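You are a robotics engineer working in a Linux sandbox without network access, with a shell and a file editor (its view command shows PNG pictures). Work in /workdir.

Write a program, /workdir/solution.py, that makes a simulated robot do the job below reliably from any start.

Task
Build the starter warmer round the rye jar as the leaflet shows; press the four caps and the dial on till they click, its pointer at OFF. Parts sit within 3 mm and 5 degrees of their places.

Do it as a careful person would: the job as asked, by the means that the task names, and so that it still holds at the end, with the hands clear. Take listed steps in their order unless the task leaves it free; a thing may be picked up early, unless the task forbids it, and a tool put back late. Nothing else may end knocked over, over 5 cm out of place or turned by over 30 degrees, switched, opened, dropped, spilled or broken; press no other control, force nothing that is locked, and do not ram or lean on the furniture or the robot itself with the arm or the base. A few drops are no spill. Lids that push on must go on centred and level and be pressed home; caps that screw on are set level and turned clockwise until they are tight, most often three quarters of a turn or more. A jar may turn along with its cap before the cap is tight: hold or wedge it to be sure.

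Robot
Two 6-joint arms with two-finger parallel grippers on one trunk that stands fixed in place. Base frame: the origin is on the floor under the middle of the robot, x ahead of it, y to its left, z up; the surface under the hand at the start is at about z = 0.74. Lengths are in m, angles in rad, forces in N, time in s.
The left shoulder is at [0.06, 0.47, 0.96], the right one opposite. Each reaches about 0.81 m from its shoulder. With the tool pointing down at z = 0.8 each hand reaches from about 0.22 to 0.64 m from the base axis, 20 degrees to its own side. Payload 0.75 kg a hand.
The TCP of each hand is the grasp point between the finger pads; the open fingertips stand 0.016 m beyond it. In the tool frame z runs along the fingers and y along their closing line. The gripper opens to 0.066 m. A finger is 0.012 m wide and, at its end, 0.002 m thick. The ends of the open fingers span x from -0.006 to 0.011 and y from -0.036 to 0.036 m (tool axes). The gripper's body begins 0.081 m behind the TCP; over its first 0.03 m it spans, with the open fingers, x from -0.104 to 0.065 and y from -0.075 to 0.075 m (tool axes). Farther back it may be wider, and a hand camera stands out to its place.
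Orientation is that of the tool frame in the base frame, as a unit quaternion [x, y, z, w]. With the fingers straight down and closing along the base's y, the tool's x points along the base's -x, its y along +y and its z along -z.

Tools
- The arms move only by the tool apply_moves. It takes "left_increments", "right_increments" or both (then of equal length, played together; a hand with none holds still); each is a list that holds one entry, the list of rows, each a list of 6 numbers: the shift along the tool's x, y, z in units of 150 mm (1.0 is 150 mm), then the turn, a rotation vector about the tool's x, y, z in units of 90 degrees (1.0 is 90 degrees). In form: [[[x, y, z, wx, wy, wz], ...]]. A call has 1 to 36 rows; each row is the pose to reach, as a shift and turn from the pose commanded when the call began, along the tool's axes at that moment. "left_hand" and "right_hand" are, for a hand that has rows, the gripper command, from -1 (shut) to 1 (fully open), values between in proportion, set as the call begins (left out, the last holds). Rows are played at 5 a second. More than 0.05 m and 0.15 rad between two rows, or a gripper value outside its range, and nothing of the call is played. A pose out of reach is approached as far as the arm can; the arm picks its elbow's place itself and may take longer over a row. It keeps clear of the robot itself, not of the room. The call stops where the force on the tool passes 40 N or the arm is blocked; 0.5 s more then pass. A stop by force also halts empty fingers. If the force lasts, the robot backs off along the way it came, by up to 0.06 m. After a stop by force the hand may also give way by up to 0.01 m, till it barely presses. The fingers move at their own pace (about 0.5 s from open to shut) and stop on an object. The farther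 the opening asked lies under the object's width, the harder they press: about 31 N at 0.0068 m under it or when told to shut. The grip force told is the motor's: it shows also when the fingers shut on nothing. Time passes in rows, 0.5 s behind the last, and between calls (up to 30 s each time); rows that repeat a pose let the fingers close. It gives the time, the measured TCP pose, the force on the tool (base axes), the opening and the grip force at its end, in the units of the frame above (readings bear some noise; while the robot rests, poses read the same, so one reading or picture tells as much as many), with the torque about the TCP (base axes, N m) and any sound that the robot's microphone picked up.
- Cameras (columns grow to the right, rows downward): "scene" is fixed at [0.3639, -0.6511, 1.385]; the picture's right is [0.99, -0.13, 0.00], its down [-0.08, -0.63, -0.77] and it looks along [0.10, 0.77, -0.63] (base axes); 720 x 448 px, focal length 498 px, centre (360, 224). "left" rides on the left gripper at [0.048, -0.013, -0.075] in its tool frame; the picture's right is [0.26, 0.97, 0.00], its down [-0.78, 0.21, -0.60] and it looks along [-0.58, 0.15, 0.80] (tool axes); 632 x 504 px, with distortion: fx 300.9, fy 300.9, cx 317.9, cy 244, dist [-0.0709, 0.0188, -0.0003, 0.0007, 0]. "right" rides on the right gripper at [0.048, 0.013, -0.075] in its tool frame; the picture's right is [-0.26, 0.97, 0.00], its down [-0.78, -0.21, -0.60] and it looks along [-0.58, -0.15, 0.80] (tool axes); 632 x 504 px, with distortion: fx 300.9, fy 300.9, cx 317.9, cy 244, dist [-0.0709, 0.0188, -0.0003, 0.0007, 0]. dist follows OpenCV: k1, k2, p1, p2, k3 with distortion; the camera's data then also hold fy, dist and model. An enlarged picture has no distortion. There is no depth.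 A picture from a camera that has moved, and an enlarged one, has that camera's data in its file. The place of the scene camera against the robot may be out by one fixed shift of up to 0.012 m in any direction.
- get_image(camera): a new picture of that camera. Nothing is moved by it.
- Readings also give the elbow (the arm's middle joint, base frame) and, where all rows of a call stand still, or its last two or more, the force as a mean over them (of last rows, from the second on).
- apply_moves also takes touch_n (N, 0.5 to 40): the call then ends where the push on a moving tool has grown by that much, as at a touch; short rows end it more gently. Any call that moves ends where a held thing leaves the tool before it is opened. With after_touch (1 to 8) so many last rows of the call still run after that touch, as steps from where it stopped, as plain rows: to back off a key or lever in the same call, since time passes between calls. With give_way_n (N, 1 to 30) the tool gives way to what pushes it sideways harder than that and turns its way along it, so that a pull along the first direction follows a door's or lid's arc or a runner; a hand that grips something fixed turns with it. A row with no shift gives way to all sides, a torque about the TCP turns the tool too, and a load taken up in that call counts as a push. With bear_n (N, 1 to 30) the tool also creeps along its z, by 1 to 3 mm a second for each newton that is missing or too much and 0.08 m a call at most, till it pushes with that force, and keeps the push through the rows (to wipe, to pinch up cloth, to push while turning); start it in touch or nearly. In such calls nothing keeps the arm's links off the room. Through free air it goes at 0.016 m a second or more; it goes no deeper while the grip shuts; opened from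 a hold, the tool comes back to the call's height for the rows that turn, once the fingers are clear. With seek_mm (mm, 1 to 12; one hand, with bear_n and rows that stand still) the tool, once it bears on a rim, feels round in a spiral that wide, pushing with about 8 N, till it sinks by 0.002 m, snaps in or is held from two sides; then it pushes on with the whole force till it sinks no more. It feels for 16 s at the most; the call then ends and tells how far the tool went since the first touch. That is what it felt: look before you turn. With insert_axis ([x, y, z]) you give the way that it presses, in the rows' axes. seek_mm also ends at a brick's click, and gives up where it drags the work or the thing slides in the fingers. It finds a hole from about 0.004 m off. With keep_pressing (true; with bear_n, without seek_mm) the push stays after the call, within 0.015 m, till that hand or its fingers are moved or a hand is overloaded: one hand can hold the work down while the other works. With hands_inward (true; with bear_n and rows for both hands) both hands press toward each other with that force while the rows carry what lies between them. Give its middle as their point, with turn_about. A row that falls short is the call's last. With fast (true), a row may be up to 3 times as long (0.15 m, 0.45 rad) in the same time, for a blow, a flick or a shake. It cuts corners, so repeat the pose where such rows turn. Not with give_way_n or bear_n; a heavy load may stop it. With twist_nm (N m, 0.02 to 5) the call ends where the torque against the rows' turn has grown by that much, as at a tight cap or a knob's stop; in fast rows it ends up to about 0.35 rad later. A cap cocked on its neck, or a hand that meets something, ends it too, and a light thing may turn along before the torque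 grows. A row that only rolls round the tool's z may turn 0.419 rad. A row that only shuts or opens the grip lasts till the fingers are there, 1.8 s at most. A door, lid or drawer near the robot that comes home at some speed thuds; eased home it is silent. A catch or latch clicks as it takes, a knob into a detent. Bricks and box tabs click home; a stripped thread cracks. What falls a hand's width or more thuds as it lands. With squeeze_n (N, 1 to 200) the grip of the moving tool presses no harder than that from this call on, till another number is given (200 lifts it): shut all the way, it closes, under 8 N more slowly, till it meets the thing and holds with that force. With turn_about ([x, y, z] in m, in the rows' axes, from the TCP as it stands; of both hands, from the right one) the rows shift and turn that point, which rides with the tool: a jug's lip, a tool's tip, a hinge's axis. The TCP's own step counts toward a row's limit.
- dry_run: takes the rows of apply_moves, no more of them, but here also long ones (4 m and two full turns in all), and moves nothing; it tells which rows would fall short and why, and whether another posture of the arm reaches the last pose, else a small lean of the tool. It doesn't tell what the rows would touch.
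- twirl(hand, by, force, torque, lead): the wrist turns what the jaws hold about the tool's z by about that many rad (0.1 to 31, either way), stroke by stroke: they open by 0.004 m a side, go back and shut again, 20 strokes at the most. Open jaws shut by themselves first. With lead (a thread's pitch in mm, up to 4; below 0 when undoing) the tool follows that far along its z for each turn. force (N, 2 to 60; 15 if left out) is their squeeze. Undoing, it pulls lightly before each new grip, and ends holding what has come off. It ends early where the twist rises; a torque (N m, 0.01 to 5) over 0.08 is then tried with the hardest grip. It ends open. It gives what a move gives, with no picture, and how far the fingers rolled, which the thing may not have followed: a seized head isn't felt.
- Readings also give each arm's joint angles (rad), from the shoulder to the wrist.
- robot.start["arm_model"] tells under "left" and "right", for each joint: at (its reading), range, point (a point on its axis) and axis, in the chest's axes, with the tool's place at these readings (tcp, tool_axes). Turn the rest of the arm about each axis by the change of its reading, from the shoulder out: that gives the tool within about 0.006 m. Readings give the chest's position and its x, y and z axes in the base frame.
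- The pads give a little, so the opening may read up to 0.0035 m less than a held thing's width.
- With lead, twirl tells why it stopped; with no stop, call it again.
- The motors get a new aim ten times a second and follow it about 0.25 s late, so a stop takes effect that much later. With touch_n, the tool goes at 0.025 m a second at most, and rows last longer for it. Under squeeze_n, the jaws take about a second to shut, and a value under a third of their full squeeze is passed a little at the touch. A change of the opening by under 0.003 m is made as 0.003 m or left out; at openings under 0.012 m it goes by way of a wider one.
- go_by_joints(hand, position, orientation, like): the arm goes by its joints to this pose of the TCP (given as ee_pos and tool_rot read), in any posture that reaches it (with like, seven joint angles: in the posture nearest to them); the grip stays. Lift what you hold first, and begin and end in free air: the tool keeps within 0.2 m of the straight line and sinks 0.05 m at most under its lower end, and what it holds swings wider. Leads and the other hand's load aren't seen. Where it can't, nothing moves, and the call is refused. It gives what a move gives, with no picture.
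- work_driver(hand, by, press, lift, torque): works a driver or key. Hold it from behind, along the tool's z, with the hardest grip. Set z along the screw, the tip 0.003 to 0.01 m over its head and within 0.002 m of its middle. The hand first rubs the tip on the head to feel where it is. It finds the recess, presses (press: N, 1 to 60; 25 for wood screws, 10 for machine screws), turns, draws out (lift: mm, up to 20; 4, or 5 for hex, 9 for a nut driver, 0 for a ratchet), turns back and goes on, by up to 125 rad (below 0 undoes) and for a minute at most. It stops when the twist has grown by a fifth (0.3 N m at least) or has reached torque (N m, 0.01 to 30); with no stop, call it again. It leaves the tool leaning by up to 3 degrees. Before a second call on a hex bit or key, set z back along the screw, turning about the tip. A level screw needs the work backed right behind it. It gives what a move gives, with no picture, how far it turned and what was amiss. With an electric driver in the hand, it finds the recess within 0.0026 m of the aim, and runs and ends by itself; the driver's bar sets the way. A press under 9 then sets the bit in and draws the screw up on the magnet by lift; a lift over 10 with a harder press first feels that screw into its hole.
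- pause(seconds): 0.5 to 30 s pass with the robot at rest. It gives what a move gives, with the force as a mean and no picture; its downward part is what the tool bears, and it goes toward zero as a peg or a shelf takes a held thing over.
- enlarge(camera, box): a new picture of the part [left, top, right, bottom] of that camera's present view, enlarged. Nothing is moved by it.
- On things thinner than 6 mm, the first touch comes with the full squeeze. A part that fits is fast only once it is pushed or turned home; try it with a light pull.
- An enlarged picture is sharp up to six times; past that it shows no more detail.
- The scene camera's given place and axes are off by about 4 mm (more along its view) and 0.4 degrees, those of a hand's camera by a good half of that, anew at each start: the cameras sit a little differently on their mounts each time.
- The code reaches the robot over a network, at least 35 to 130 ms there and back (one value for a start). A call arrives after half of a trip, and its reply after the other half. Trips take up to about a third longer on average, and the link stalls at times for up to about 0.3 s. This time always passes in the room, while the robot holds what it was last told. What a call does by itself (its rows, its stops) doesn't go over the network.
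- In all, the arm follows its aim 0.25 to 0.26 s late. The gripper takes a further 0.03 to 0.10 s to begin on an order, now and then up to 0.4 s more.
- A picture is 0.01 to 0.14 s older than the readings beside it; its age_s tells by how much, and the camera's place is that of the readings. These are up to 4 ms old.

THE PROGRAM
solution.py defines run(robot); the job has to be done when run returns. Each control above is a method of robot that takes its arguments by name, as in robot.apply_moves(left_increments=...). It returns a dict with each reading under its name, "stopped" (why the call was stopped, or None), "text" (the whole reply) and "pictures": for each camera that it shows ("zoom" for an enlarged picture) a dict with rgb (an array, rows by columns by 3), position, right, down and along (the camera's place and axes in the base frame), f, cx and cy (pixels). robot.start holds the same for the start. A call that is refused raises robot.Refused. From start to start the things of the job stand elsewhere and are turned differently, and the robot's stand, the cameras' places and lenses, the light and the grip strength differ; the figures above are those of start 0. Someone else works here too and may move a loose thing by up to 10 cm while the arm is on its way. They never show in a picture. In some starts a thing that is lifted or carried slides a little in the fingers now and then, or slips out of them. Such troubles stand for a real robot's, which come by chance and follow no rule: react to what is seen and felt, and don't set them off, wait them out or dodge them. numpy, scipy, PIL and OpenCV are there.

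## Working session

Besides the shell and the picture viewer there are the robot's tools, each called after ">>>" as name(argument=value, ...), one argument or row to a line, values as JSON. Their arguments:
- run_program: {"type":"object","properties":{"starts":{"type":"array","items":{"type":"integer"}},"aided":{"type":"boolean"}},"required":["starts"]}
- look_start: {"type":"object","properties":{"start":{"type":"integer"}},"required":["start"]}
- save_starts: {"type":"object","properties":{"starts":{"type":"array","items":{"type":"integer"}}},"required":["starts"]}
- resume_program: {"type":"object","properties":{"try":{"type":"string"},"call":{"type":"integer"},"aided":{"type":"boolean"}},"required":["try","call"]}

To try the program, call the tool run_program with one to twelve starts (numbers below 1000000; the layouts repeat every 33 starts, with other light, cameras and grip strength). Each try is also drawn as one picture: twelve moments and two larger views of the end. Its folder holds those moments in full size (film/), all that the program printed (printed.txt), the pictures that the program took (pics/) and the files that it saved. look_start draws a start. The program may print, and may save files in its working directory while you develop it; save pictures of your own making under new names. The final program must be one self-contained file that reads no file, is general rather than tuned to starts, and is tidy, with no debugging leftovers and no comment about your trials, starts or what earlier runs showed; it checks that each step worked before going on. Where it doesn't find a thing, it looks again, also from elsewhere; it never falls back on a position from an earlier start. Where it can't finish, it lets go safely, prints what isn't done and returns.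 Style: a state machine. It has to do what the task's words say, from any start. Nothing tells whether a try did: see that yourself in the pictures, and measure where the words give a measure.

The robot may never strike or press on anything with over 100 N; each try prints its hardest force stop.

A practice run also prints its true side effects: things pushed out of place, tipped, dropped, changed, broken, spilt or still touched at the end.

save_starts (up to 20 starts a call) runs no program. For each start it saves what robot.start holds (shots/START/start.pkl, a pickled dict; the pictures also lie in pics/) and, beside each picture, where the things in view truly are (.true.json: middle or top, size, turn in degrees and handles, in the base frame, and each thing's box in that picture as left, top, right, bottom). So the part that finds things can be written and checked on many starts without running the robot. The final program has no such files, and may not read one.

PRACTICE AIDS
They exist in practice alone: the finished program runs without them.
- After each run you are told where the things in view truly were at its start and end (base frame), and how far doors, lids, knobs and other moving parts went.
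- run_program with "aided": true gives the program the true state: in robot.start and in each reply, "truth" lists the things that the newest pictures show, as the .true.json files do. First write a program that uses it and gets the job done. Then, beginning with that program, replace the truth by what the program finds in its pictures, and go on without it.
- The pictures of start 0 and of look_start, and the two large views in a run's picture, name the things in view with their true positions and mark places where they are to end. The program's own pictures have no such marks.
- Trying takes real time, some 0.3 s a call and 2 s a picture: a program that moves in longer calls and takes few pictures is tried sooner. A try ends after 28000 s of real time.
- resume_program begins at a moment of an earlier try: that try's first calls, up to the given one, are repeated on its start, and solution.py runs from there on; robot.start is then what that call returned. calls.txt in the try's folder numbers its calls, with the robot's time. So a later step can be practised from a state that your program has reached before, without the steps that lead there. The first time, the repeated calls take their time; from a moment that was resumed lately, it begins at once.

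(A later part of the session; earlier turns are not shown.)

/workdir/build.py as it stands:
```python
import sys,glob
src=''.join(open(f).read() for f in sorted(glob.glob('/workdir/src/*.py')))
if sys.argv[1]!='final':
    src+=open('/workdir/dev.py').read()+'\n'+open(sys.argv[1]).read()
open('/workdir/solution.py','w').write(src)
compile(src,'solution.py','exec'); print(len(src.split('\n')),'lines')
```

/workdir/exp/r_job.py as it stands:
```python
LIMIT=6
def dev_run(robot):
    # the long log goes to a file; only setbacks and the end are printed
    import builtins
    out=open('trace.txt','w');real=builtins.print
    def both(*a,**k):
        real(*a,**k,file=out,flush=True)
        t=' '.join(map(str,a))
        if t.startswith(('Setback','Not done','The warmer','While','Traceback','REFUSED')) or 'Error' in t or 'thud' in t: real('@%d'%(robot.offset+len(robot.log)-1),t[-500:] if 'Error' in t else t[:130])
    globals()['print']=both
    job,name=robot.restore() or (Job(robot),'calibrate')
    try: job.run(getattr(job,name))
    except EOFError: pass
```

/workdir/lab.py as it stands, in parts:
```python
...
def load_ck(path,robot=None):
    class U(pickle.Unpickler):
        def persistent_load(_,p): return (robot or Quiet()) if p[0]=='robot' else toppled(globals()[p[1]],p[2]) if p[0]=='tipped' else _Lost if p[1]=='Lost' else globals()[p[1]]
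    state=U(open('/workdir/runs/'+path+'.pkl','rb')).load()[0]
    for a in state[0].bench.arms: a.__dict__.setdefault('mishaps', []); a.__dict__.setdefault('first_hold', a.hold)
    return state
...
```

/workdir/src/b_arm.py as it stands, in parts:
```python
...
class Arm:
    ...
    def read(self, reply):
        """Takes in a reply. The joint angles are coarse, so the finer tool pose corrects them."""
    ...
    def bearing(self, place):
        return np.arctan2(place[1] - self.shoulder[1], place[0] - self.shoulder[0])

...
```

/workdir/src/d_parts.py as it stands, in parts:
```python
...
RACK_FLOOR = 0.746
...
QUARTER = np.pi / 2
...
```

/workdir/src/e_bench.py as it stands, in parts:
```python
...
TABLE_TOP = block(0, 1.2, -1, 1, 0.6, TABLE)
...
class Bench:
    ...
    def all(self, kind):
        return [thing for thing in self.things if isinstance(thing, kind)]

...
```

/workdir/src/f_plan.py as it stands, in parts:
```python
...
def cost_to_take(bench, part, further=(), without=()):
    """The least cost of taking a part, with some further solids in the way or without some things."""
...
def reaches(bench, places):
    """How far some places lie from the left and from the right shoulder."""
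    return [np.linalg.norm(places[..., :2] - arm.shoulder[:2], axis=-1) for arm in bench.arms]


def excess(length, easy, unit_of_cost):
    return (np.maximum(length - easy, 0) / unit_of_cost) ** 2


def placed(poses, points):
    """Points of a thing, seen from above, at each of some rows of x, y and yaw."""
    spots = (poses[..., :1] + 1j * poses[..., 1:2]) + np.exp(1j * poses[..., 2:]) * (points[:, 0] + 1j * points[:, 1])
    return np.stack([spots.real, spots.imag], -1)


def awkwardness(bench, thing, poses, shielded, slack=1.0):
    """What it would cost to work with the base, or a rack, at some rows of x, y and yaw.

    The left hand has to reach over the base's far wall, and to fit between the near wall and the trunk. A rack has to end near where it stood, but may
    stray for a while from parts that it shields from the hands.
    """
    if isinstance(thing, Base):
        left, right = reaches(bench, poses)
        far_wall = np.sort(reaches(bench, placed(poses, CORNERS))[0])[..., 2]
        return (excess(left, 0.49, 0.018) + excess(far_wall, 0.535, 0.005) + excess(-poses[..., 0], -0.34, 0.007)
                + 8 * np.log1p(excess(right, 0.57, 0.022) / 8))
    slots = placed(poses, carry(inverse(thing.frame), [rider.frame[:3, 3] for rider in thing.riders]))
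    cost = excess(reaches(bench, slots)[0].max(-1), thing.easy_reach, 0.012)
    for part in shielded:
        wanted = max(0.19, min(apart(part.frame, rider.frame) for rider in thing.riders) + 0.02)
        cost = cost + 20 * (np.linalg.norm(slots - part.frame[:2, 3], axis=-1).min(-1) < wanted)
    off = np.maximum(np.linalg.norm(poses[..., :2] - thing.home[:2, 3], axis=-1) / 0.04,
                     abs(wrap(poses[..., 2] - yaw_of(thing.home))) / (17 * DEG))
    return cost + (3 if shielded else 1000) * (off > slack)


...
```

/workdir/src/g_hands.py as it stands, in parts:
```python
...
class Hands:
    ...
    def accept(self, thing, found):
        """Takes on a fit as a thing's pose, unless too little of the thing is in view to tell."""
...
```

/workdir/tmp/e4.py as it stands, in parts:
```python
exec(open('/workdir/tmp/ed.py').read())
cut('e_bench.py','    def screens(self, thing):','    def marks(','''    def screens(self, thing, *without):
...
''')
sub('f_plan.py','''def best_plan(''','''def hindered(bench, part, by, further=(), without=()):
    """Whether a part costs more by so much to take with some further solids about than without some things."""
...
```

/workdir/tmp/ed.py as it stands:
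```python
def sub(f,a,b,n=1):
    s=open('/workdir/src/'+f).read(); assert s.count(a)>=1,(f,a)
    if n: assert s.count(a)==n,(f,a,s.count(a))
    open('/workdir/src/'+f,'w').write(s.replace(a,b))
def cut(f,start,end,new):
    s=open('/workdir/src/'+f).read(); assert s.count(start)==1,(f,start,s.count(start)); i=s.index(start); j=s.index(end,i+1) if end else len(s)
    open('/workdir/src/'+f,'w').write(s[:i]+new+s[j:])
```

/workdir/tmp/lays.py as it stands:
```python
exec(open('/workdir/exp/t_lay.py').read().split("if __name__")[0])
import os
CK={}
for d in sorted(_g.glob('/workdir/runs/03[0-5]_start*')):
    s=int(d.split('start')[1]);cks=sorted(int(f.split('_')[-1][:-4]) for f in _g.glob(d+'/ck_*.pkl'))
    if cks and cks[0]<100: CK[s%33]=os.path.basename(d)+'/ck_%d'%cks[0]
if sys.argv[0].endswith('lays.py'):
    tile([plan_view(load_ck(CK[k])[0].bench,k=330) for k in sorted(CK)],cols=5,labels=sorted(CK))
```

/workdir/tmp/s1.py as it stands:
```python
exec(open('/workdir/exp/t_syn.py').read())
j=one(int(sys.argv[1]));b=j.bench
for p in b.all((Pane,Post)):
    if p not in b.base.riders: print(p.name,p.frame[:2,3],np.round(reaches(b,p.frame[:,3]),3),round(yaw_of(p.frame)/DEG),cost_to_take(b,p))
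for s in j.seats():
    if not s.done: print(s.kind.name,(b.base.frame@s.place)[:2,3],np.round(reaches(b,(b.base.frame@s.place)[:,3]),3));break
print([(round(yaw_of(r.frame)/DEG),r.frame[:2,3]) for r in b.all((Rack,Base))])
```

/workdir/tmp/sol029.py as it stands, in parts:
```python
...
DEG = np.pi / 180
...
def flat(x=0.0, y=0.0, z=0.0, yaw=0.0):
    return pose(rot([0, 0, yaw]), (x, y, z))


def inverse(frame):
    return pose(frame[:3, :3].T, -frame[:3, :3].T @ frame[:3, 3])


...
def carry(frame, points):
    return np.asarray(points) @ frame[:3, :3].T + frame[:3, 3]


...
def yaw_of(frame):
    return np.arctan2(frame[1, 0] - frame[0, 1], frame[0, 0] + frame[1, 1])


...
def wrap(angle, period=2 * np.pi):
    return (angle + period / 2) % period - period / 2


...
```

```bash
cd /workdir; cat > tmp/s2.py <<'E'
exec(open('/workdir/tmp/lays.py').read().split("if sys.argv[0]")[0])
for k in sorted(CK):
    b=load_ck(CK[k])[0].bench;o=[]
    for r in b.all(Rack):
        far=max(r.riders,key=lambda p:reaches(b,p.frame[:,3])[0]);o.append('%s %.3f off %.0f cost %.1f'%(far.name,reaches(b,far.frame[:,3])[0],wrap(yaw_of(far.frame)-b.left.bearing(far.frame[:,3])-QUARTER,np.pi)/DEG,cost_to_take(b,far)))
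    print(k,*o)
b.things=[];b.obstacles=lambda *a:[TABLE_TOP];row=[]
for kind,offs in ((Pane,(-20,-10,-5,0,5,15)),(Post,(-30,-20,-10,0,10,20,30))):
  for off in offs:
    o=[]
    for r in np.arange(.56,.68,.004):
        p=kind(flat(*(b.left.shoulder[:2]+r*np.array([np.cos(-.2),np.sin(-.2)])),RACK_FLOOR,-.2+QUARTER+off*DEG))
        c=cost_to_take(b,p)
        if c==np.inf:break
        o.append((r,c))
    print('%s%d %.3f/%.1f'%(kind.name,off,*o[-1]),end=' | ')
E
python3 tmp/s2.py; grep -h "^drag post" runs/03*/trace.txt
```

```text
0 pane 0.564 off 21 cost 0.3 post 0.552 off 13 cost 0.1
1 pane 0.597 off 39 cost 1.2 post 0.550 off 20 cost 0.1
2 pane 0.599 off 49 cost 1.2 post 0.535 off 15 cost 0.0
3 pane 0.601 off 16 cost 3.6 post 0.435 off 22 cost 0.0
4 pane 0.616 off 19 cost inf post 0.412 off 17 cost 0.0
5 pane 0.640 off 28 cost inf post 0.619 off 18 cost 5.2
6 pane 0.583 off 22 cost 1.1 post 0.617 off 13 cost 7.5
7 pane 0.584 off 24 cost 1.1 post 0.582 off 17 cost 0.5
8 pane 0.533 off 26 cost 0.1 post 0.491 off 14 cost 0.0
9 pane 0.653 off 21 cost inf post 0.518 off 12 cost 0.0
10 pane 0.599 off 8 cost inf post 0.503 off 3 cost 0.0
11 pane 0.554 off 22 cost 0.2 post 0.537 off 15 cost 0.0
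12 pane 0.642 off 32 cost inf post 0.585 off 18 cost 0.5
13 pane 0.584 off 9 cost 2.0 post 0.606 off 9 cost 1.4
14 pane 0.579 off 31 cost 0.7 post 0.480 off 19 cost 0.0
15 pane 0.571 off 18 cost 0.6 post 0.505 off 12 cost 0.0
16 pane 0.586 off 26 cost 1.1 post 0.576 off 10 cost 0.4
17 pane 0.555 off 33 cost 0.1 post 0.557 off 16 cost 0.1
18 pane 0.565 off 25 cost 0.3 post 0.524 off 9 cost 0.0
19 pane 0.565 off 26 cost 0.3 post 0.467 off 24 cost 0.0
pane-20 0.616/5.6 | pane-10 0.596/4.1 | pane-5 0.588/2.9 | pane0 0.584/2.2 | pane5 0.588/3.4 | pane15 0.604/4.2 | post-30 0.664/5.8 | post-20 0.668/8.4 | post-10 0.616/2.4 | post0 0.616/2.3 | post10 0.676/10.9 | post20 0.668/5.8 | post30 0.664/5.7 | drag post rack left tilt -0 [0.584 0.308] -> [0.565 0.316] 3
drag post rack left tilt -0 [0.584 0.308] -> [0.565 0.316] 3
drag post rack left tilt -0 [0.584 0.308] -> [0.565 0.316] 3
drag post rack left tilt -0 [0.436 0.334] -> [0.542 0.364] -19
drag post rack left tilt -0 [0.54  0.362] -> [0.471 0.345] 12
```

```bash
cd /workdir; python3 - <<'E'
exec(open('/workdir/tmp/ed.py').read())
cut('f_plan.py','    """What it would cost to work with the base','    if isinstance(thing, Base):\n        left','''    """What it would cost to work with the base, or a rack, at some rows of x, y and yaw.

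    The left hand has to reach over the base's far wall, and to fit between the near wall and the trunk. At a rack it
    gains reach only by tilting along the slots. A rack has to end near where it stood, but may stray for a while from
    parts that it shields from the hands.
    """
''')
cut('f_plan.py','    slots = placed(poses, carry(inverse','    for part in shielded:','''    feet = carry(inverse(thing.frame), [rider.frame[:3, 3] for rider in thing.riders])
    slots = placed(poses, feet)
    tilted = np.minimum(*(reaches(bench, placed(poses, feet + (sway, 0, 0)))[0] for sway in (-0.08, 0.08)))
    cost = excess(reaches(bench, slots)[0].max(-1), thing.easy_reach, 0.012) + excess(tilted.max(-1), thing.easy_reach, 0.003)
''')
E
(timeout 560 python3 exp/t_syn.py - 20 21 22 23 24 25 26 27 28 29 $(seq 46 59) > tmp/syn_a.txt 2>&1 &); timeout 560 python3 exp/t_syn.py 60 90 > tmp/syn_b.txt 2>&1; sleep 5; cat tmp/syn_a.txt tmp/syn_b.txt | grep -c " ok "; cat tmp/syn_a.txt tmp/syn_b.txt | grep -v " ok " | cut -c1-400;  cat tmp/syn_a.txt tmp/syn_b.txt | grep " ok " | awk '{printf "%s:%s(%s) ",$1,$4,$NF}'
```

```text
35
Setback: the post cannot be brought to its place.
70 BAD worst 2 [pane rack l t-0 40mm 7deg] [base r t30 32mm -15deg] [base l t-0 7mm 2deg] [base r t15 8mm 3deg] Dia:l0 Pla:l1 Jar:r2 Pos:l1 Pos:l1 Pos:l0 FAIL the post cannot be brought to its place [0.59  0.625] [(40, 7), (0, 0)] 8s
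20:4(25s) 21:5(45s) 22:5(26s) 23:4(31s) 24:4(29s) 25:3(21s) 26:5(40s) 27:5(33s) 28:6(30s) 29:3(39s) 46:4(24s) 47:5(31s) 48:4(14s) 49:8(44s) 50:3(47s) 51:4(22s) 52:7(26s) 53:6(17s) 60:5(33s) 61:3(23s) 62:5(42s) 63:5(47s) 64:4(20s) 65:5(31s) 66:4(30s) 67:4(30s) 68:4(31s) 69:4(33s) 71:5(28s) 72:3(17s) 73:4(24s) 74:5(25s) 75:6(39s) 76:4(37s) 77:8(31s) 
```

```bash
cd /workdir; python3 tmp/s1.py 70; cp tmp/syn/70.png tmp/a.png
```

```text
Setback: the post cannot be brought to its place.
70 BAD worst 2 [pane rack l t-0 40mm 7deg] [base r t30 32mm -15deg] [base l t-0 7mm 2deg] [base r t15 8mm 3deg] Dia:l0 Pla:l1 Jar:r2 Pos:l1 Pos:l1 Pos:l0 FAIL the post cannot be brought to its place [0.59  0.625] [(40, 7), (0, 0)] 7s
post [0.658 0.323] [0.616 0.993] 95 4.686163916038783
pane [0.614 0.186] [0.623 0.859] 100 3.450921725911633
pane [0.57  0.178] [0.587 0.825] 100 0.9255920290945248
pane [0.525 0.17 ] [0.554 0.792] 100 0.14994747765694466
pane [0.481 0.163] [0.521 0.76 ] 100 0.029689465031723372
post [ 0.486 -0.034] [0.66  0.609]
[(-99, array([0.445, 0.023])), (100, array([0.548, 0.174])), (95, array([0.583, 0.317]))]
```

View /workdir/tmp/a.png

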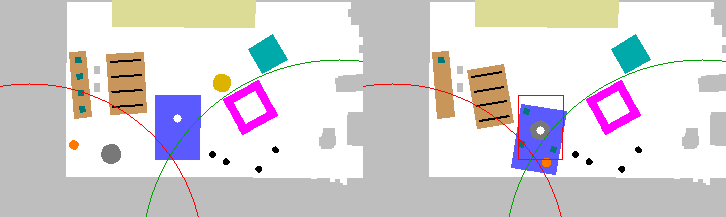

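```bash
cd /workdir
python3 build.py exp/r_job.py; rm -rf /tmp/frozen; (nohup nice -n 19 python3 exp/t_syn.py 78 300 > tmp/syn_c.txt 2>&1 &) ; sleep 8
```

```text
2404 lines
```

>>> run_program(
  starts=[78,80,81,82,83,84,99,103,104,105,108,112],
)

```text
start 78: the program ran to its end; ended at 883 s after 742 calls; force stops 0; side effects: sw jar is still touched; picture: runs/036_start78/film.png
truly, at the start (base frame, m): warmer base middle [0.473, 0.025, 0.762], turned -90.0 degrees; heat plate middle [0.306, 0.016, 0.746], turned 97.0 degrees; rye starter jar middle [0.643, 0.033, 0.778], turned 157.0 degrees; corner post middle [0.467, 0.292, 0.813], turned -89.0 degrees; corner post middle [0.517, 0.293, 0.813], turned -89.0 degrees; warmer pane middle [0.55, 0.182, 0.794], turned -84.0 degrees; corner post middle [0.567, 0.293, 0.813], turned -89.0 degrees; warmer pane middle [0.595, 0.187, 0.794], turned -84.0 degrees; corner post middle [0.617, 0.293, 0.813], turned -89.0 degrees; warmer pane middle [0.64, 0.191, 0.794], turned -84.0 degrees; top frame middle [0.492, -0.189, 0.744], turned -18.0 degrees; warmer lid middle [0.597, -0.341, 0.755], turned 127.0 degrees; post cap middle [0.32, -0.047, 0.746], turned 147.0 degrees; post cap middle [0.307, -0.105, 0.746], turned 120.0 degrees; post cap middle [0.386, -0.108, 0.746], turned -153.0 degrees; post cap middle [0.373, -0.173, 0.746], turned 135.0 degrees
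truly, at the end (base frame, m): warmer base middle [0.341, 0.02, 0.762], turned -2.0 degrees; heat plate middle [0.342, 0.048, 0.779], turned 64.0 degrees; rye starter jar middle [0.648, 0.033, 0.778], turned 174.0 degrees; corner post middle [0.467, 0.292, 0.813], turned -89.0 degrees; warmer pane middle [0.461, 0.169, 0.794], turned -80.0 degrees; corner post middle [0.517, 0.293, 0.813], turned -89.0 degrees; warmer pane middle [0.506, 0.174, 0.794], turned -80.0 degrees; corner post middle [0.567, 0.293, 0.813], turned -89.0 degrees; warmer pane middle [0.551, 0.182, 0.794], turned -80.0 degrees; corner post middle [0.617, 0.293, 0.813], turned -89.0 degrees; warmer pane middle [0.595, 0.189, 0.794], turned -80.0 degrees; top frame middle [0.492, -0.189, 0.744], turned -18.0 degrees; warmer lid middle [0.597, -0.341, 0.755], turned 127.0 degrees; post cap middle [0.397, -0.282, 0.746], turned 117.0 degrees; post cap middle [0.307, -0.105, 0.746], turned 120.0 degrees; post cap middle [0.296, -0.165, 0.746], turned -138.0 degrees
@440 Setback: the left arm was stopped: stopped in row 5 (left hand): the arm was blocked; the commanded pose is now the measured one.
@491 Setback: the left arm was stopped: stopped in row 5 (left hand): the arm was blocked; the commanded pose is now the measured one.
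@553 Setback: the left arm was stopped: stopped in row 6 (left hand): the arm was blocked; the commanded pose is now the measured one.
@638 Setback: the left arm was stopped: stopped in row 5 (left hand): the arm was blocked; the commanded pose is now the measured one.
@694 Setback: the jar cannot be brought to its place.
@725 Setback: the left arm was stopped: stopped in row 5 (left hand): the arm was blocked; the commanded pose is now the measured one.
@742 Setback: the left arm cannot reach [0.651 0.037 0.806].

start 80: the program ran to its end; ended at 1399 s after 1235 calls; force stops 0; side effects: none; picture: runs/036_start80/film.png
truly, at the start (base frame, m): warmer base middle [0.446, 0.015, 0.762], turned -97.0 degrees; heat plate middle [0.346, 0.231, 0.746], turned -102.0 degrees; rye starter jar middle [0.604, 0.003, 0.778], turned 85.0 degrees; corner post middle [0.367, 0.319, 0.813], turned -90.0 degrees; warmer pane middle [0.435, 0.186, 0.794], turned -88.0 degrees; corner post middle [0.417, 0.319, 0.813], turned -90.0 degrees; warmer pane middle [0.48, 0.188, 0.794], turned -88.0 degrees; corner post middle [0.467, 0.319, 0.813], turned -90.0 degrees; warmer pane middle [0.525, 0.19, 0.794], turned -88.0 degrees; corner post middle [0.517, 0.32, 0.813], turned -90.0 degrees; warmer pane middle [0.57, 0.192, 0.794], turned -88.0 degrees; top frame middle [0.385, -0.205, 0.744], turned -85.0 degrees; warmer lid middle [0.576, -0.163, 0.755], turned -168.0 degrees; post cap middle [0.246, -0.103, 0.746], turned 172.0 degrees; post cap middle [0.306, -0.055, 0.746], turned 26.0 degrees; post cap middle [0.378, -0.3, 0.746], turned -68.0 degrees
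truly, at the end (base frame, m): warmer base middle [0.329, 0.01, 0.762], turned -25.0 degrees; heat plate middle [0.341, 0.036, 0.779], turned -37.0 degrees; rye starter jar middle [0.341, 0.035, 0.823], turned 135.0 degrees; corner post middle [0.316, 0.102, 0.818], turned -115.0 degrees; warmer pane middle [0.386, 0.015, 0.821], turned 65.0 degrees; corner post middle [0.274, 0.011, 0.818], turned -115.0 degrees; warmer pane middle [0.32, -0.01, 0.821], turned -25.0 degrees; corner post middle [0.407, 0.061, 0.818], turned -115.0 degrees; warmer pane middle [0.362, 0.081, 0.821], turned -25.0 degrees; warmer pane middle [0.295, 0.057, 0.821], turned 65.0 degrees; top frame middle [0.341, 0.036, 0.873], turned -115.0 degrees; warmer lid middle [0.341, 0.037, 0.886], turned -115.0 degrees; post cap middle [0.316, 0.102, 0.884], turned 102.0 degrees; post cap middle [0.274, 0.011, 0.884], turned -30.0 degrees; post cap middle [0.365, -0.031, 0.884], turned -47.0 degrees; post cap middle [0.407, 0.061, 0.884], turned -42.0 degrees
@64 Setback: the dial is not where it was.
@1235 The warmer is built.

start 81: the program ran to its end; ended at 1339 s after 1249 calls; force stops 0; side effects: none; picture: runs/036_start81/film.png
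truly, at the start (base frame, m): warmer base middle [0.456, 0.122, 0.762], turned -86.0 degrees; heat plate middle [0.329, 0.353, 0.746], turned 89.0 degrees; rye starter jar middle [0.387, -0.237, 0.778], turned -172.0 degrees; corner post middle [0.41, 0.392, 0.813], turned -86.0 degrees; warmer pane middle [0.465, 0.289, 0.794], turned -91.0 degrees; corner post middle [0.46, 0.396, 0.813], turned -86.0 degrees; warmer pane middle [0.51, 0.288, 0.794], turned -91.0 degrees; corner post middle [0.51, 0.4, 0.813], turned -86.0 degrees; warmer pane middle [0.555, 0.287, 0.794], turned -91.0 degrees; corner post middle [0.56, 0.404, 0.813], turned -86.0 degrees; warmer pane middle [0.6, 0.286, 0.794], turned -91.0 degrees; top frame middle [0.491, -0.07, 0.744], turned -124.0 degrees; warmer lid middle [0.662, -0.193, 0.755], turned 21.0 degrees; post cap middle [0.361, -0.024, 0.746], turned 74.0 degrees; post cap middle [0.323, -0.02, 0.746], turned -20.0 degrees; post cap middle [0.317, -0.063, 0.746], turned -39.0 degrees
truly, at the end (base frame, m): warmer base middle [0.345, 0.032, 0.762], turned 5.0 degrees; heat plate middle [0.343, 0.061, 0.779], turned 139.0 degrees; rye starter jar middle [0.343, 0.061, 0.823], turned -107.0 degrees; corner post middle [0.289, 0.107, 0.818], turned -175.0 degrees; warmer pane middle [0.347, 0.011, 0.821], turned -176.0 degrees; corner post middle [0.389, 0.115, 0.818], turned -175.0 degrees; warmer pane middle [0.393, 0.065, 0.821], turned -86.0 degrees; corner post middle [0.297, 0.007, 0.818], turned -175.0 degrees; warmer pane middle [0.293, 0.057, 0.821], turned -86.0 degrees; corner post middle [0.397, 0.015, 0.818], turned -175.0 degrees; warmer pane middle [0.34, 0.111, 0.821], turned -176.0 degrees; top frame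 middle [0.343, 0.061, 0.874], turned -85.0 degrees; warmer lid middle [0.343, 0.062, 0.887], turned 94.0 degrees; post cap middle [0.389, 0.115, 0.884], turned 153.0 degrees; post cap middle [0.289, 0.107, 0.884], turned -91.0 degrees; post cap middle [0.297, 0.007, 0.884], turned -34.0 degrees
@1249 The warmer is built.

start 82: the program ran to its end; ended at 1475 s after 1269 calls; force stops 0; side effects: none; picture: runs/036_start82/film.png
truly, at the start (base frame, m): warmer base middle [0.475, 0.086, 0.762], turned -88.0 degrees; heat plate middle [0.32, 0.023, 0.746], turned -115.0 degrees; rye starter jar middle [0.623, 0.044, 0.778], turned 174.0 degrees; corner post middle [0.475, 0.349, 0.813], turned -92.0 degrees; warmer pane middle [0.468, 0.232, 0.794], turned -88.0 degrees; corner post middle [0.525, 0.347, 0.813], turned -92.0 degrees; warmer pane middle [0.513, 0.234, 0.794], turned -88.0 degrees; corner post middle [0.575, 0.344, 0.813], turned -92.0 degrees; warmer pane middle [0.558, 0.236, 0.794], turned -88.0 degrees; corner post middle [0.625, 0.342, 0.813], turned -92.0 degrees; warmer pane middle [0.602, 0.238, 0.794], turned -88.0 degrees; top frame middle [0.501, -0.076, 0.744], turned -88.0 degrees; warmer lid middle [0.633, -0.284, 0.755], turned -62.0 degrees; post cap middle [0.309, 0.099, 0.746], turned -158.0 degrees; post cap middle [0.397, -0.045, 0.746], turned 166.0 degrees; post cap middle [0.4, -0.1, 0.746], turned -109.0 degrees
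truly, at the end (base frame, m): warmer base middle [0.34, 0.082, 0.762], turned -174.0 degrees; rye starter jar middle [0.343, 0.054, 0.823], turned 112.0 degrees; corner post middle [0.388, 0.109, 0.818], turned -174.0 degrees; warmer pane middle [0.349, 0.004, 0.821], turned -174.0 degrees; corner post middle [0.299, -0.001, 0.818], turned -174.0 degrees; warmer pane middle [0.393, 0.06, 0.821], turned -84.0 degrees; corner post middle [0.399, 0.009, 0.818], turned -174.0 degrees; warmer pane middle [0.294, 0.049, 0.821], turned -84.0 degrees; corner post middle [0.288, 0.098, 0.818], turned -174.0 degrees; warmer pane middle [0.338, 0.103, 0.821], turned -174.0 degrees; top frame middle [0.344, 0.054, 0.874], turned 96.0 degrees; warmer lid middle [0.343, 0.054, 0.887], turned 6.0 degrees; post cap middle [0.399, 0.009, 0.884], turned -47.0 degrees; post cap middle [0.288, 0.098, 0.884], turned 172.0 degrees; post cap middle [0.388, 0.109, 0.884], turned -148.0 degrees; post cap middle [0.299, -0.001, 0.884], turned -94.0 degrees
@1269 The warmer is built.

start 83: the program ran to its end; ended at 1910 s after 1657 calls; force stops 0; side effects: none; picture: runs/036_start83/film.png
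truly, at the start (base frame, m): warmer base middle [0.469, 0.017, 0.762], turned -90.0 degrees; heat plate middle [0.308, 0.178, 0.746], turned 156.0 degrees; rye starter jar middle [0.585, -0.122, 0.778], turned 154.0 degrees; corner post middle [0.439, 0.28, 0.813], turned -95.0 degrees; warmer pane middle [0.395, 0.164, 0.794], turned -92.0 degrees; corner post middle [0.488, 0.276, 0.813], turned -95.0 degrees; warmer pane middle [0.439, 0.163, 0.794], turned -92.0 degrees; corner post middle [0.538, 0.272, 0.813], turned -95.0 degrees; warmer pane middle [0.484, 0.161, 0.794], turned -92.0 degrees; corner post middle [0.588, 0.267, 0.813], turned -95.0 degrees; warmer pane middle [0.529, 0.16, 0.794], turned -92.0 degrees; top frame middle [0.432, -0.152, 0.744], turned -94.0 degrees; warmer lid middle [0.682, -0.24, 0.755], turned 147.0 degrees; post cap middle [0.302, -0.07, 0.746], turned 100.0 degrees; post cap middle [0.331, -0.164, 0.746], turned 148.0 degrees; post cap middle [0.359, -0.269, 0.746], turned -125.0 degrees
truly, at the end (base frame, m): warmer base middle [0.342, -0.001, 0.762], turned -5.0 degrees; rye starter jar middle [0.345, 0.025, 0.823], turned 180.0 degrees; corner post middle [0.385, 0.193, 0.772], turned -180.0 degrees; warmer pane middle [0.306, 0.035, 0.819], turned -95.0 degrees; corner post middle [0.399, 0.073, 0.818], turned 175.0 degrees; warmer pane middle [0.341, -0.023, 0.821], turned 175.0 degrees; corner post middle [0.291, -0.019, 0.818], turned 175.0 degrees; warmer pane middle [0.394, 0.023, 0.821], turned 85.0 degrees; corner post middle [0.39, -0.027, 0.818], turned 175.0 degrees; warmer pane middle [0.343, 0.079, 0.821], turned -5.0 degrees; top frame middle [0.345, 0.027, 0.873], turned 176.0 degrees; warmer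 lid middle [0.682, -0.24, 0.755], turned 147.0 degrees; post cap middle [0.293, 0.085, 0.884], turned 13.0 degrees; post cap middle [0.291, -0.019, 0.884], turned 173.0 degrees; post cap middle [0.399, 0.073, 0.884], turned 169.0 degrees; post cap middle [0.39, -0.027, 0.884], turned -131.0 degrees
@777 Setback: the pane is in the way of the fingers.
@1331 Setback: the cap has not clicked.
@1402 Setback: the cap has not clicked.
@1472 Setback: the cap has not clicked.
@1542 Setback: the cap has not clicked.
@1587 Setback: the cap has not clicked.
@1657 Setback: the cap has not clicked.

start 84: the program ran to its end; ended at 1528 s after 1444 calls; force stops 0; side effects: none; picture: runs/036_start84/film.png
truly, at the start (base frame, m): warmer base middle [0.47, 0.073, 0.762], turned 83.0 degrees; heat plate middle [0.304, 0.072, 0.746], turned 105.0 degrees; rye starter jar middle [0.656, -0.07, 0.778], turned 144.0 degrees; corner post middle [0.419, 0.367, 0.813], turned -93.0 degrees; warmer pane middle [0.438, 0.236, 0.794], turned -89.0 degrees; corner post middle [0.469, 0.364, 0.813], turned -93.0 degrees; warmer pane middle [0.483, 0.236, 0.794], turned -89.0 degrees; corner post middle [0.519, 0.362, 0.813], turned -93.0 degrees; warmer pane middle [0.528, 0.237, 0.794], turned -89.0 degrees; corner post middle [0.569, 0.359, 0.813], turned -93.0 degrees; warmer pane middle [0.573, 0.237, 0.794], turned -89.0 degrees; top frame middle [0.509, -0.115, 0.744], turned -82.0 degrees; warmer lid middle [0.426, -0.281, 0.755], turned 99.0 degrees; post cap middle [0.319, -0.028, 0.746], turned -60.0 degrees; post cap middle [0.364, -0.068, 0.746], turned -139.0 degrees; post cap middle [0.366, -0.165, 0.746], turned -172.0 degrees
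truly, at the end (base frame, m): warmer base middle [0.375, 0.064, 0.762], turned 87.0 degrees; rye starter jar middle [0.347, 0.066, 0.823], turned -109.0 degrees; corner post middle [0.3, 0.119, 0.818], turned 177.0 degrees; warmer pane middle [0.344, 0.016, 0.821], turned -3.0 degrees; corner post middle [0.4, 0.113, 0.818], turned -93.0 degrees; warmer pane middle [0.397, 0.063, 0.821], turned -93.0 degrees; corner post middle [0.394, 0.013, 0.818], turned 177.0 degrees; warmer pane middle [0.35, 0.116, 0.821], turned 177.0 degrees; top frame middle [0.347, 0.066, 0.873], turned -3.0 degrees; warmer lid middle [0.347, 0.066, 0.886], turned -3.0 degrees; post cap middle [0.4, 0.113, 0.884], turned -18.0 degrees; post cap middle [0.3, 0.119, 0.884], turned 157.0 degrees; post cap middle [0.294, 0.018, 0.884], turned -146.0 degrees; post cap middle [0.394, 0.013, 0.884], turned 17.0 degrees; heat dial middle [0.442, 0.095, 0.781], turned 86.0 degrees; starter tin middle [0.362, -0.38, 0.749], turned -90.0 degrees
@274 Setback: the left arm was stopped: stopped in row 2 (left hand): the held thing left the tool; the commanded pose is now the measu
@378 Setback: the jar is not where it was.
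@1231 Setback: the cap does not go into its place.
@1444 The warmer is built.

start 99: the program ran to its end; ended at 1054 s after 953 calls; force stops 0; side effects: none; picture: runs/036_start99/film.png
truly, at the start (base frame, m): warmer base middle [0.378, 0.064, 0.762], turned 93.0 degrees; heat plate middle [0.338, 0.223, 0.746], turned -98.0 degrees; rye starter jar middle [0.548, -0.014, 0.778], turned 30.0 degrees; corner post middle [0.446, 0.35, 0.813], turned -90.0 degrees; warmer pane middle [0.432, 0.239, 0.794], turned -94.0 degrees; corner post middle [0.496, 0.35, 0.813], turned -90.0 degrees; warmer pane middle [0.477, 0.236, 0.794], turned -94.0 degrees; corner post middle [0.546, 0.35, 0.813], turned -90.0 degrees; warmer pane middle [0.522, 0.233, 0.794], turned -94.0 degrees; corner post middle [0.596, 0.35, 0.813], turned -90.0 degrees; warmer pane middle [0.567, 0.23, 0.794], turned -94.0 degrees; top frame middle [0.449, -0.206, 0.744], turned 148.0 degrees; warmer lid middle [0.606, -0.122, 0.755], turned 71.0 degrees; post cap middle [0.294, -0.072, 0.746], turned -91.0 degrees; post cap middle [0.334, -0.049, 0.746], turned -169.0 degrees; post cap middle [0.333, -0.093, 0.746], turned -34.0 degrees
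truly, at the end (base frame, m): warmer base middle [0.378, 0.064, 0.762], turned 93.0 degrees; heat plate middle [0.35, 0.063, 0.779], turned -126.0 degrees; rye starter jar middle [0.35, 0.062, 0.823], turned 46.0 degrees; corner post middle [0.297, 0.111, 0.818], turned -177.0 degrees; warmer pane middle [0.353, 0.013, 0.821], turned -177.0 degrees; corner post middle [0.397, 0.115, 0.818], turned -177.0 degrees; warmer pane middle [0.4, 0.066, 0.821], turned -87.0 degrees; corner post middle [0.303, 0.011, 0.818], turned -177.0 degrees; warmer pane middle [0.3, 0.061, 0.821], turned -87.0 degrees; corner post middle [0.403, 0.015, 0.818], turned -177.0 degrees; top frame middle [0.35, 0.063, 0.874], turned 93.0 degrees; warmer lid middle [0.351, 0.064, 0.887], turned 93.0 degrees; post cap middle [0.397, 0.115, 0.884], turned 2.0 degrees; post cap middle [0.297, 0.111, 0.884], turned 178.0 degrees; post cap middle [0.403, 0.015, 0.884], turned 9.0 degrees; heat dial middle [0.441, 0.103, 0.781], turned 92.0 degrees
@953 The warmer is built.

start 103: the program ran to its end; ended at 1452 s after 1233 calls; force stops 0; side effects: none; picture: runs/036_start103/film.png
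truly, at the start (base frame, m): warmer base middle [0.402, -0.031, 0.762], turned -98.0 degrees; heat plate middle [0.276, 0.115, 0.746], turned -115.0 degrees; rye starter jar middle [0.561, -0.334, 0.778], turned -60.0 degrees; corner post middle [0.284, 0.308, 0.813], turned -101.0 degrees; warmer pane middle [0.46, 0.177, 0.794], turned -102.0 degrees; corner post middle [0.333, 0.298, 0.813], turned -101.0 degrees; warmer pane middle [0.504, 0.167, 0.794], turned -102.0 degrees; corner post middle [0.382, 0.289, 0.813], turned -101.0 degrees; warmer pane middle [0.548, 0.158, 0.794], turned -102.0 degrees; corner post middle [0.431, 0.28, 0.813], turned -101.0 degrees; warmer pane middle [0.592, 0.148, 0.794], turned -102.0 degrees; top frame middle [0.392, -0.287, 0.744], turned 14.0 degrees; warmer lid middle [0.564, -0.219, 0.755], turned 145.0 degrees; post cap middle [0.248, -0.088, 0.746], turned 80.0 degrees; post cap middle [0.411, -0.166, 0.746], turned 154.0 degrees; post cap middle [0.289, -0.22, 0.746], turned -149.0 degrees
truly, at the end (base frame, m): warmer base middle [0.338, 0.046, 0.762], turned -96.0 degrees; heat plate middle [0.366, 0.043, 0.779], turned -136.0 degrees; rye starter jar middle [0.366, 0.042, 0.823], turned -7.0 degrees; corner post middle [0.322, 0.098, 0.818], turned 174.0 degrees; warmer pane middle [0.361, -0.006, 0.821], turned 174.0 degrees; corner post middle [0.421, 0.088, 0.818], turned -96.0 degrees; warmer pane middle [0.416, 0.038, 0.821], turned 84.0 degrees; corner post middle [0.311, -0.001, 0.818], turned 174.0 degrees; warmer pane middle [0.316, 0.049, 0.821], turned -96.0 degrees; corner post middle [0.411, -0.012, 0.818], turned -6.0 degrees; warmer pane middle [0.371, 0.093, 0.821], turned 174.0 degrees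; top frame middle [0.367, 0.044, 0.873], turned 174.0 degrees; warmer lid middle [0.367, 0.044, 0.886], turned 175.0 degrees; post cap middle [0.322, 0.099, 0.884], turned 29.0 degrees; post cap middle [0.411, -0.012, 0.884], turned 118.0 degrees; post cap middle [0.421, 0.088, 0.884], turned 131.0 degrees
@125 Setback: the base is not where it was.
@543 Setback: the base is not where it was.
@1233 The warmer is built.

start 104: the program ran to its end; ended at 1027 s after 750 calls; force stops 0; side effects: sw post1 is still touched; picture: runs/036_start104/film.png
truly, at the start (base frame, m): warmer base middle [0.553, 0.032, 0.762], turned -95.0 degrees; heat plate middle [0.355, 0.027, 0.746], turned -158.0 degrees; rye starter jar middle [0.668, -0.112, 0.778], turned 150.0 degrees; corner post middle [0.507, 0.307, 0.813], turned -87.0 degrees; warmer pane middle [0.501, 0.189, 0.794], turned -88.0 degrees; corner post middle [0.557, 0.309, 0.813], turned -87.0 degrees; warmer pane middle [0.546, 0.191, 0.794], turned -88.0 degrees; corner post middle [0.606, 0.312, 0.813], turned -87.0 degrees; warmer pane middle [0.591, 0.193, 0.794], turned -88.0 degrees; corner post middle [0.656, 0.315, 0.813], turned -87.0 degrees; warmer pane middle [0.636, 0.195, 0.794], turned -88.0 degrees; top frame middle [0.537, -0.196, 0.744], turned -111.0 degrees; warmer lid middle [0.679, -0.217, 0.755], turned 7.0 degrees; post cap middle [0.416, -0.051, 0.746], turned -162.0 degrees; post cap middle [0.34, -0.096, 0.746], turned -99.0 degrees; post cap middle [0.352, -0.164, 0.746], turned -148.0 degrees
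truly, at the end (base frame, m): warmer base middle [0.383, 0.026, 0.762], turned -5.0 degrees; heat plate middle [0.386, 0.055, 0.779], turned -149.0 degrees; rye starter jar middle [0.386, 0.054, 0.823], turned -138.0 degrees; corner post middle [0.431, 0.0, 0.818], turned 175.0 degrees; warmer pane middle [0.466, 0.184, 0.794], turned -81.0 degrees; corner post middle [0.44, 0.098, 0.827], turned -96.0 degrees; warmer pane middle [0.509, 0.192, 0.794], turned -81.0 degrees; corner post middle [0.605, 0.312, 0.813], turned -87.0 degrees; warmer pane middle [0.555, 0.198, 0.794], turned -81.0 degrees; corner post middle [0.655, 0.315, 0.813], turned -87.0 degrees; warmer pane middle [0.599, 0.205, 0.794], turned -81.0 degrees; top frame middle [0.537, -0.196, 0.744], turned -111.0 degrees; warmer lid middle [0.679, -0.217, 0.755], turned 7.0 degrees; post cap middle [0.418, -0.268, 0.746], turned -177.0 degrees; post cap middle [0.37, -0.225, 0.746], turned -86.0 degrees; post cap middle [0.352, -0.164, 0.746], turned -148.0 degrees
@21 Setback: the base is not in sight.
@41 Setback: the base is not in sight.
@61 Setback: the base is not in sight.
@81 Setback: the base is not in sight.
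@101 Setback: the base is not in sight.
@121 Setback: the base is not in sight.
@750 Setback: the base is not where it was.

start 105: the program ran to its end; ended at 1448 s after 1329 calls; force stops 0; side effects: none; picture: runs/036_start105/film.png
truly, at the start (base frame, m): warmer base middle [0.486, 0.114, 0.762], turned -104.0 degrees; heat plate middle [0.314, 0.09, 0.746], turned -112.0 degrees; rye starter jar middle [0.583, -0.056, 0.778], turned 173.0 degrees; corner post middle [0.521, 0.394, 0.813], turned -82.0 degrees; warmer pane middle [0.475, 0.283, 0.794], turned -87.0 degrees; corner post middle [0.57, 0.401, 0.813], turned -82.0 degrees; warmer pane middle [0.52, 0.285, 0.794], turned -87.0 degrees; corner post middle [0.62, 0.407, 0.813], turned -82.0 degrees; warmer pane middle [0.565, 0.288, 0.794], turned -87.0 degrees; corner post middle [0.67, 0.414, 0.813], turned -82.0 degrees; warmer pane middle [0.61, 0.291, 0.794], turned -87.0 degrees; top frame middle [0.429, -0.077, 0.744], turned -126.0 degrees; warmer lid middle [0.676, -0.203, 0.755], turned -95.0 degrees; post cap middle [0.312, -0.029, 0.746], turned -96.0 degrees; post cap middle [0.276, -0.077, 0.746], turned -131.0 degrees; post cap middle [0.277, -0.019, 0.746], turned -90.0 degrees
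truly, at the end (base frame, m): warmer base middle [0.346, 0.081, 0.762], turned 176.0 degrees; heat plate middle [0.345, 0.053, 0.779], turned -101.0 degrees; rye starter jar middle [0.344, 0.051, 0.823], turned -179.0 degrees; corner post middle [0.398, 0.099, 0.818], turned -94.0 degrees; warmer pane middle [0.341, 0.003, 0.821], turned 176.0 degrees; corner post middle [0.291, 0.007, 0.818], turned 176.0 degrees; warmer pane middle [0.394, 0.049, 0.821], turned 86.0 degrees; corner post middle [0.39, -0.001, 0.818], turned 176.0 degrees; warmer pane middle [0.294, 0.057, 0.821], turned -94.0 degrees; corner post middle [0.298, 0.106, 0.818], turned 176.0 degrees; warmer pane middle [0.348, 0.103, 0.821], turned 176.0 degrees; top frame middle [0.344, 0.053, 0.873], turned 176.0 degrees; warmer lid middle [0.344, 0.054, 0.886], turned -94.0 degrees; post cap middle [0.298, 0.106, 0.884], turned 168.0 degrees; post cap middle [0.398, 0.099, 0.884], turned 3.0 degrees; post cap middle [0.291, 0.007, 0.884], turned -35.0 degrees
@1329 The warmer is built.

start 108: the program ran to its end; ended at 1664 s after 1435 calls; force stops 0; side effects: none; picture: runs/036_start108/film.png
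truly, at the start (base frame, m): warmer base middle [0.473, 0.075, 0.762], turned -90.0 degrees; heat plate middle [0.38, 0.225, 0.746], turned -45.0 degrees; rye starter jar middle [0.575, -0.057, 0.778], turned 87.0 degrees; corner post middle [0.418, 0.366, 0.813], turned -89.0 degrees; warmer pane middle [0.53, 0.225, 0.794], turned -91.0 degrees; corner post middle [0.468, 0.366, 0.813], turned -89.0 degrees; warmer pane middle [0.575, 0.224, 0.794], turned -91.0 degrees; corner post middle [0.518, 0.367, 0.813], turned -89.0 degrees; warmer pane middle [0.62, 0.223, 0.794], turned -91.0 degrees; corner post middle [0.568, 0.367, 0.813], turned -89.0 degrees; warmer pane middle [0.665, 0.221, 0.794], turned -91.0 degrees; top frame middle [0.447, -0.107, 0.744], turned -74.0 degrees; warmer lid middle [0.641, -0.191, 0.755], turned -151.0 degrees; post cap middle [0.34, 0.031, 0.746], turned -134.0 degrees; post cap middle [0.326, -0.051, 0.746], turned 82.0 degrees; post cap middle [0.325, -0.234, 0.746], turned -15.0 degrees
truly, at the end (base frame, m): warmer base middle [0.349, 0.031, 0.762], turned -2.0 degrees; rye starter jar middle [0.351, 0.06, 0.823], turned 101.0 degrees; warmer pane middle [0.349, 0.009, 0.821], turned 178.0 degrees; corner post middle [0.401, 0.108, 0.818], turned 178.0 degrees; warmer pane middle [0.4, 0.058, 0.821], turned -92.0 degrees; corner post middle [0.299, 0.011, 0.818], turned 178.0 degrees; warmer pane middle [0.3, 0.061, 0.821], turned -92.0 degrees; corner post middle [0.399, 0.008, 0.818], turned 178.0 degrees; warmer pane middle [0.351, 0.109, 0.821], turned 178.0 degrees; top frame middle [0.35, 0.06, 0.873], turned -92.0 degrees; warmer lid middle [0.35, 0.059, 0.886], turned -92.0 degrees; post cap middle [0.399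, 0.008, 0.884], turned -166.0 degrees; post cap middle [0.299, 0.011, 0.884], turned 87.0 degrees; post cap middle [0.301, 0.111, 0.884], turned -62.0 degrees; post cap middle [0.401, 0.108, 0.884], turned 82.0 degrees; heat dial middle [0.382, -0.034, 0.781], turned -1.0 degrees
@1435 The warmer is built.

start 112: the program ran to its end; ended at 1368 s after 1176 calls; force stops 0; side effects: none; picture: runs/036_start112/film.png
truly, at the start (base frame, m): warmer base middle [0.604, 0.133, 0.762], turned 173.0 degrees; heat plate middle [0.313, 0.252, 0.746], turned -42.0 degrees; rye starter jar middle [0.418, -0.203, 0.778], turned 12.0 degrees; corner post middle [0.512, 0.428, 0.813], turned -83.0 degrees; warmer pane middle [0.483, 0.329, 0.794], turned -96.0 degrees; corner post middle [0.562, 0.434, 0.813], turned -83.0 degrees; warmer pane middle [0.528, 0.324, 0.794], turned -96.0 degrees; corner post middle [0.611, 0.441, 0.813], turned -83.0 degrees; warmer pane middle [0.573, 0.318, 0.794], turned -96.0 degrees; corner post middle [0.661, 0.447, 0.813], turned -83.0 degrees; warmer pane middle [0.618, 0.313, 0.794], turned -96.0 degrees; top frame middle [0.407, 0.046, 0.744], turned -85.0 degrees; warmer lid middle [0.563, -0.211, 0.755], turned 129.0 degrees; post cap middle [0.29, 0.054, 0.746], turned 6.0 degrees; post cap middle [0.32, -0.062, 0.746], turned -164.0 degrees; post cap middle [0.399, -0.111, 0.746], turned -68.0 degrees
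truly, at the end (base frame, m): warmer base middle [0.359, 0.091, 0.762], turned 170.0 degrees; heat plate middle [0.355, 0.062, 0.779], turned -67.0 degrees; rye starter jar middle [0.355, 0.063, 0.823], turned 3.0 degrees; corner post middle [0.296, 0.022, 0.818], turned 170.0 degrees; warmer pane middle [0.404, 0.054, 0.821], turned 80.0 degrees; corner post middle [0.395, 0.005, 0.818], turned -100.0 degrees; warmer pane middle [0.345, 0.013, 0.821], turned -10.0 degrees; warmer pane middle [0.305, 0.071, 0.821], turned 80.0 degrees; top frame middle [0.354, 0.062, 0.873], turned 170.0 degrees; warmer lid middle [0.355, 0.062, 0.886], turned 170.0 degrees; post cap middle [0.395, 0.005, 0.884], turned 120.0 degrees; post cap middle [0.412, 0.103, 0.884], turned -9.0 degrees; post cap middle [0.314, 0.12, 0.884], turned 141.0 degrees; post cap middle [0.296, 0.022, 0.884], turned -47.0 degrees; green mailer left front ear middle [0.32, -0.446, 0.741], turned to -0.0 degrees (shut 90.0, open 0.0); green mailer left outer wall middle [0.402, -0.437, 0.741], turned to -0.0 degrees (shut 90.0, open 0.0)
truly, parts that move: green mailer left front ear turns from 90 (shut) to 0 (open) degrees: -0 at the start, -0 to -0 on the way, -0 at the end; green mailer left outer wall turns from 90 (shut) to 0 (open) degrees: -0 at the start, -0 to -0 on the way, -0 at the end
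@1176 The warmer is built.
```

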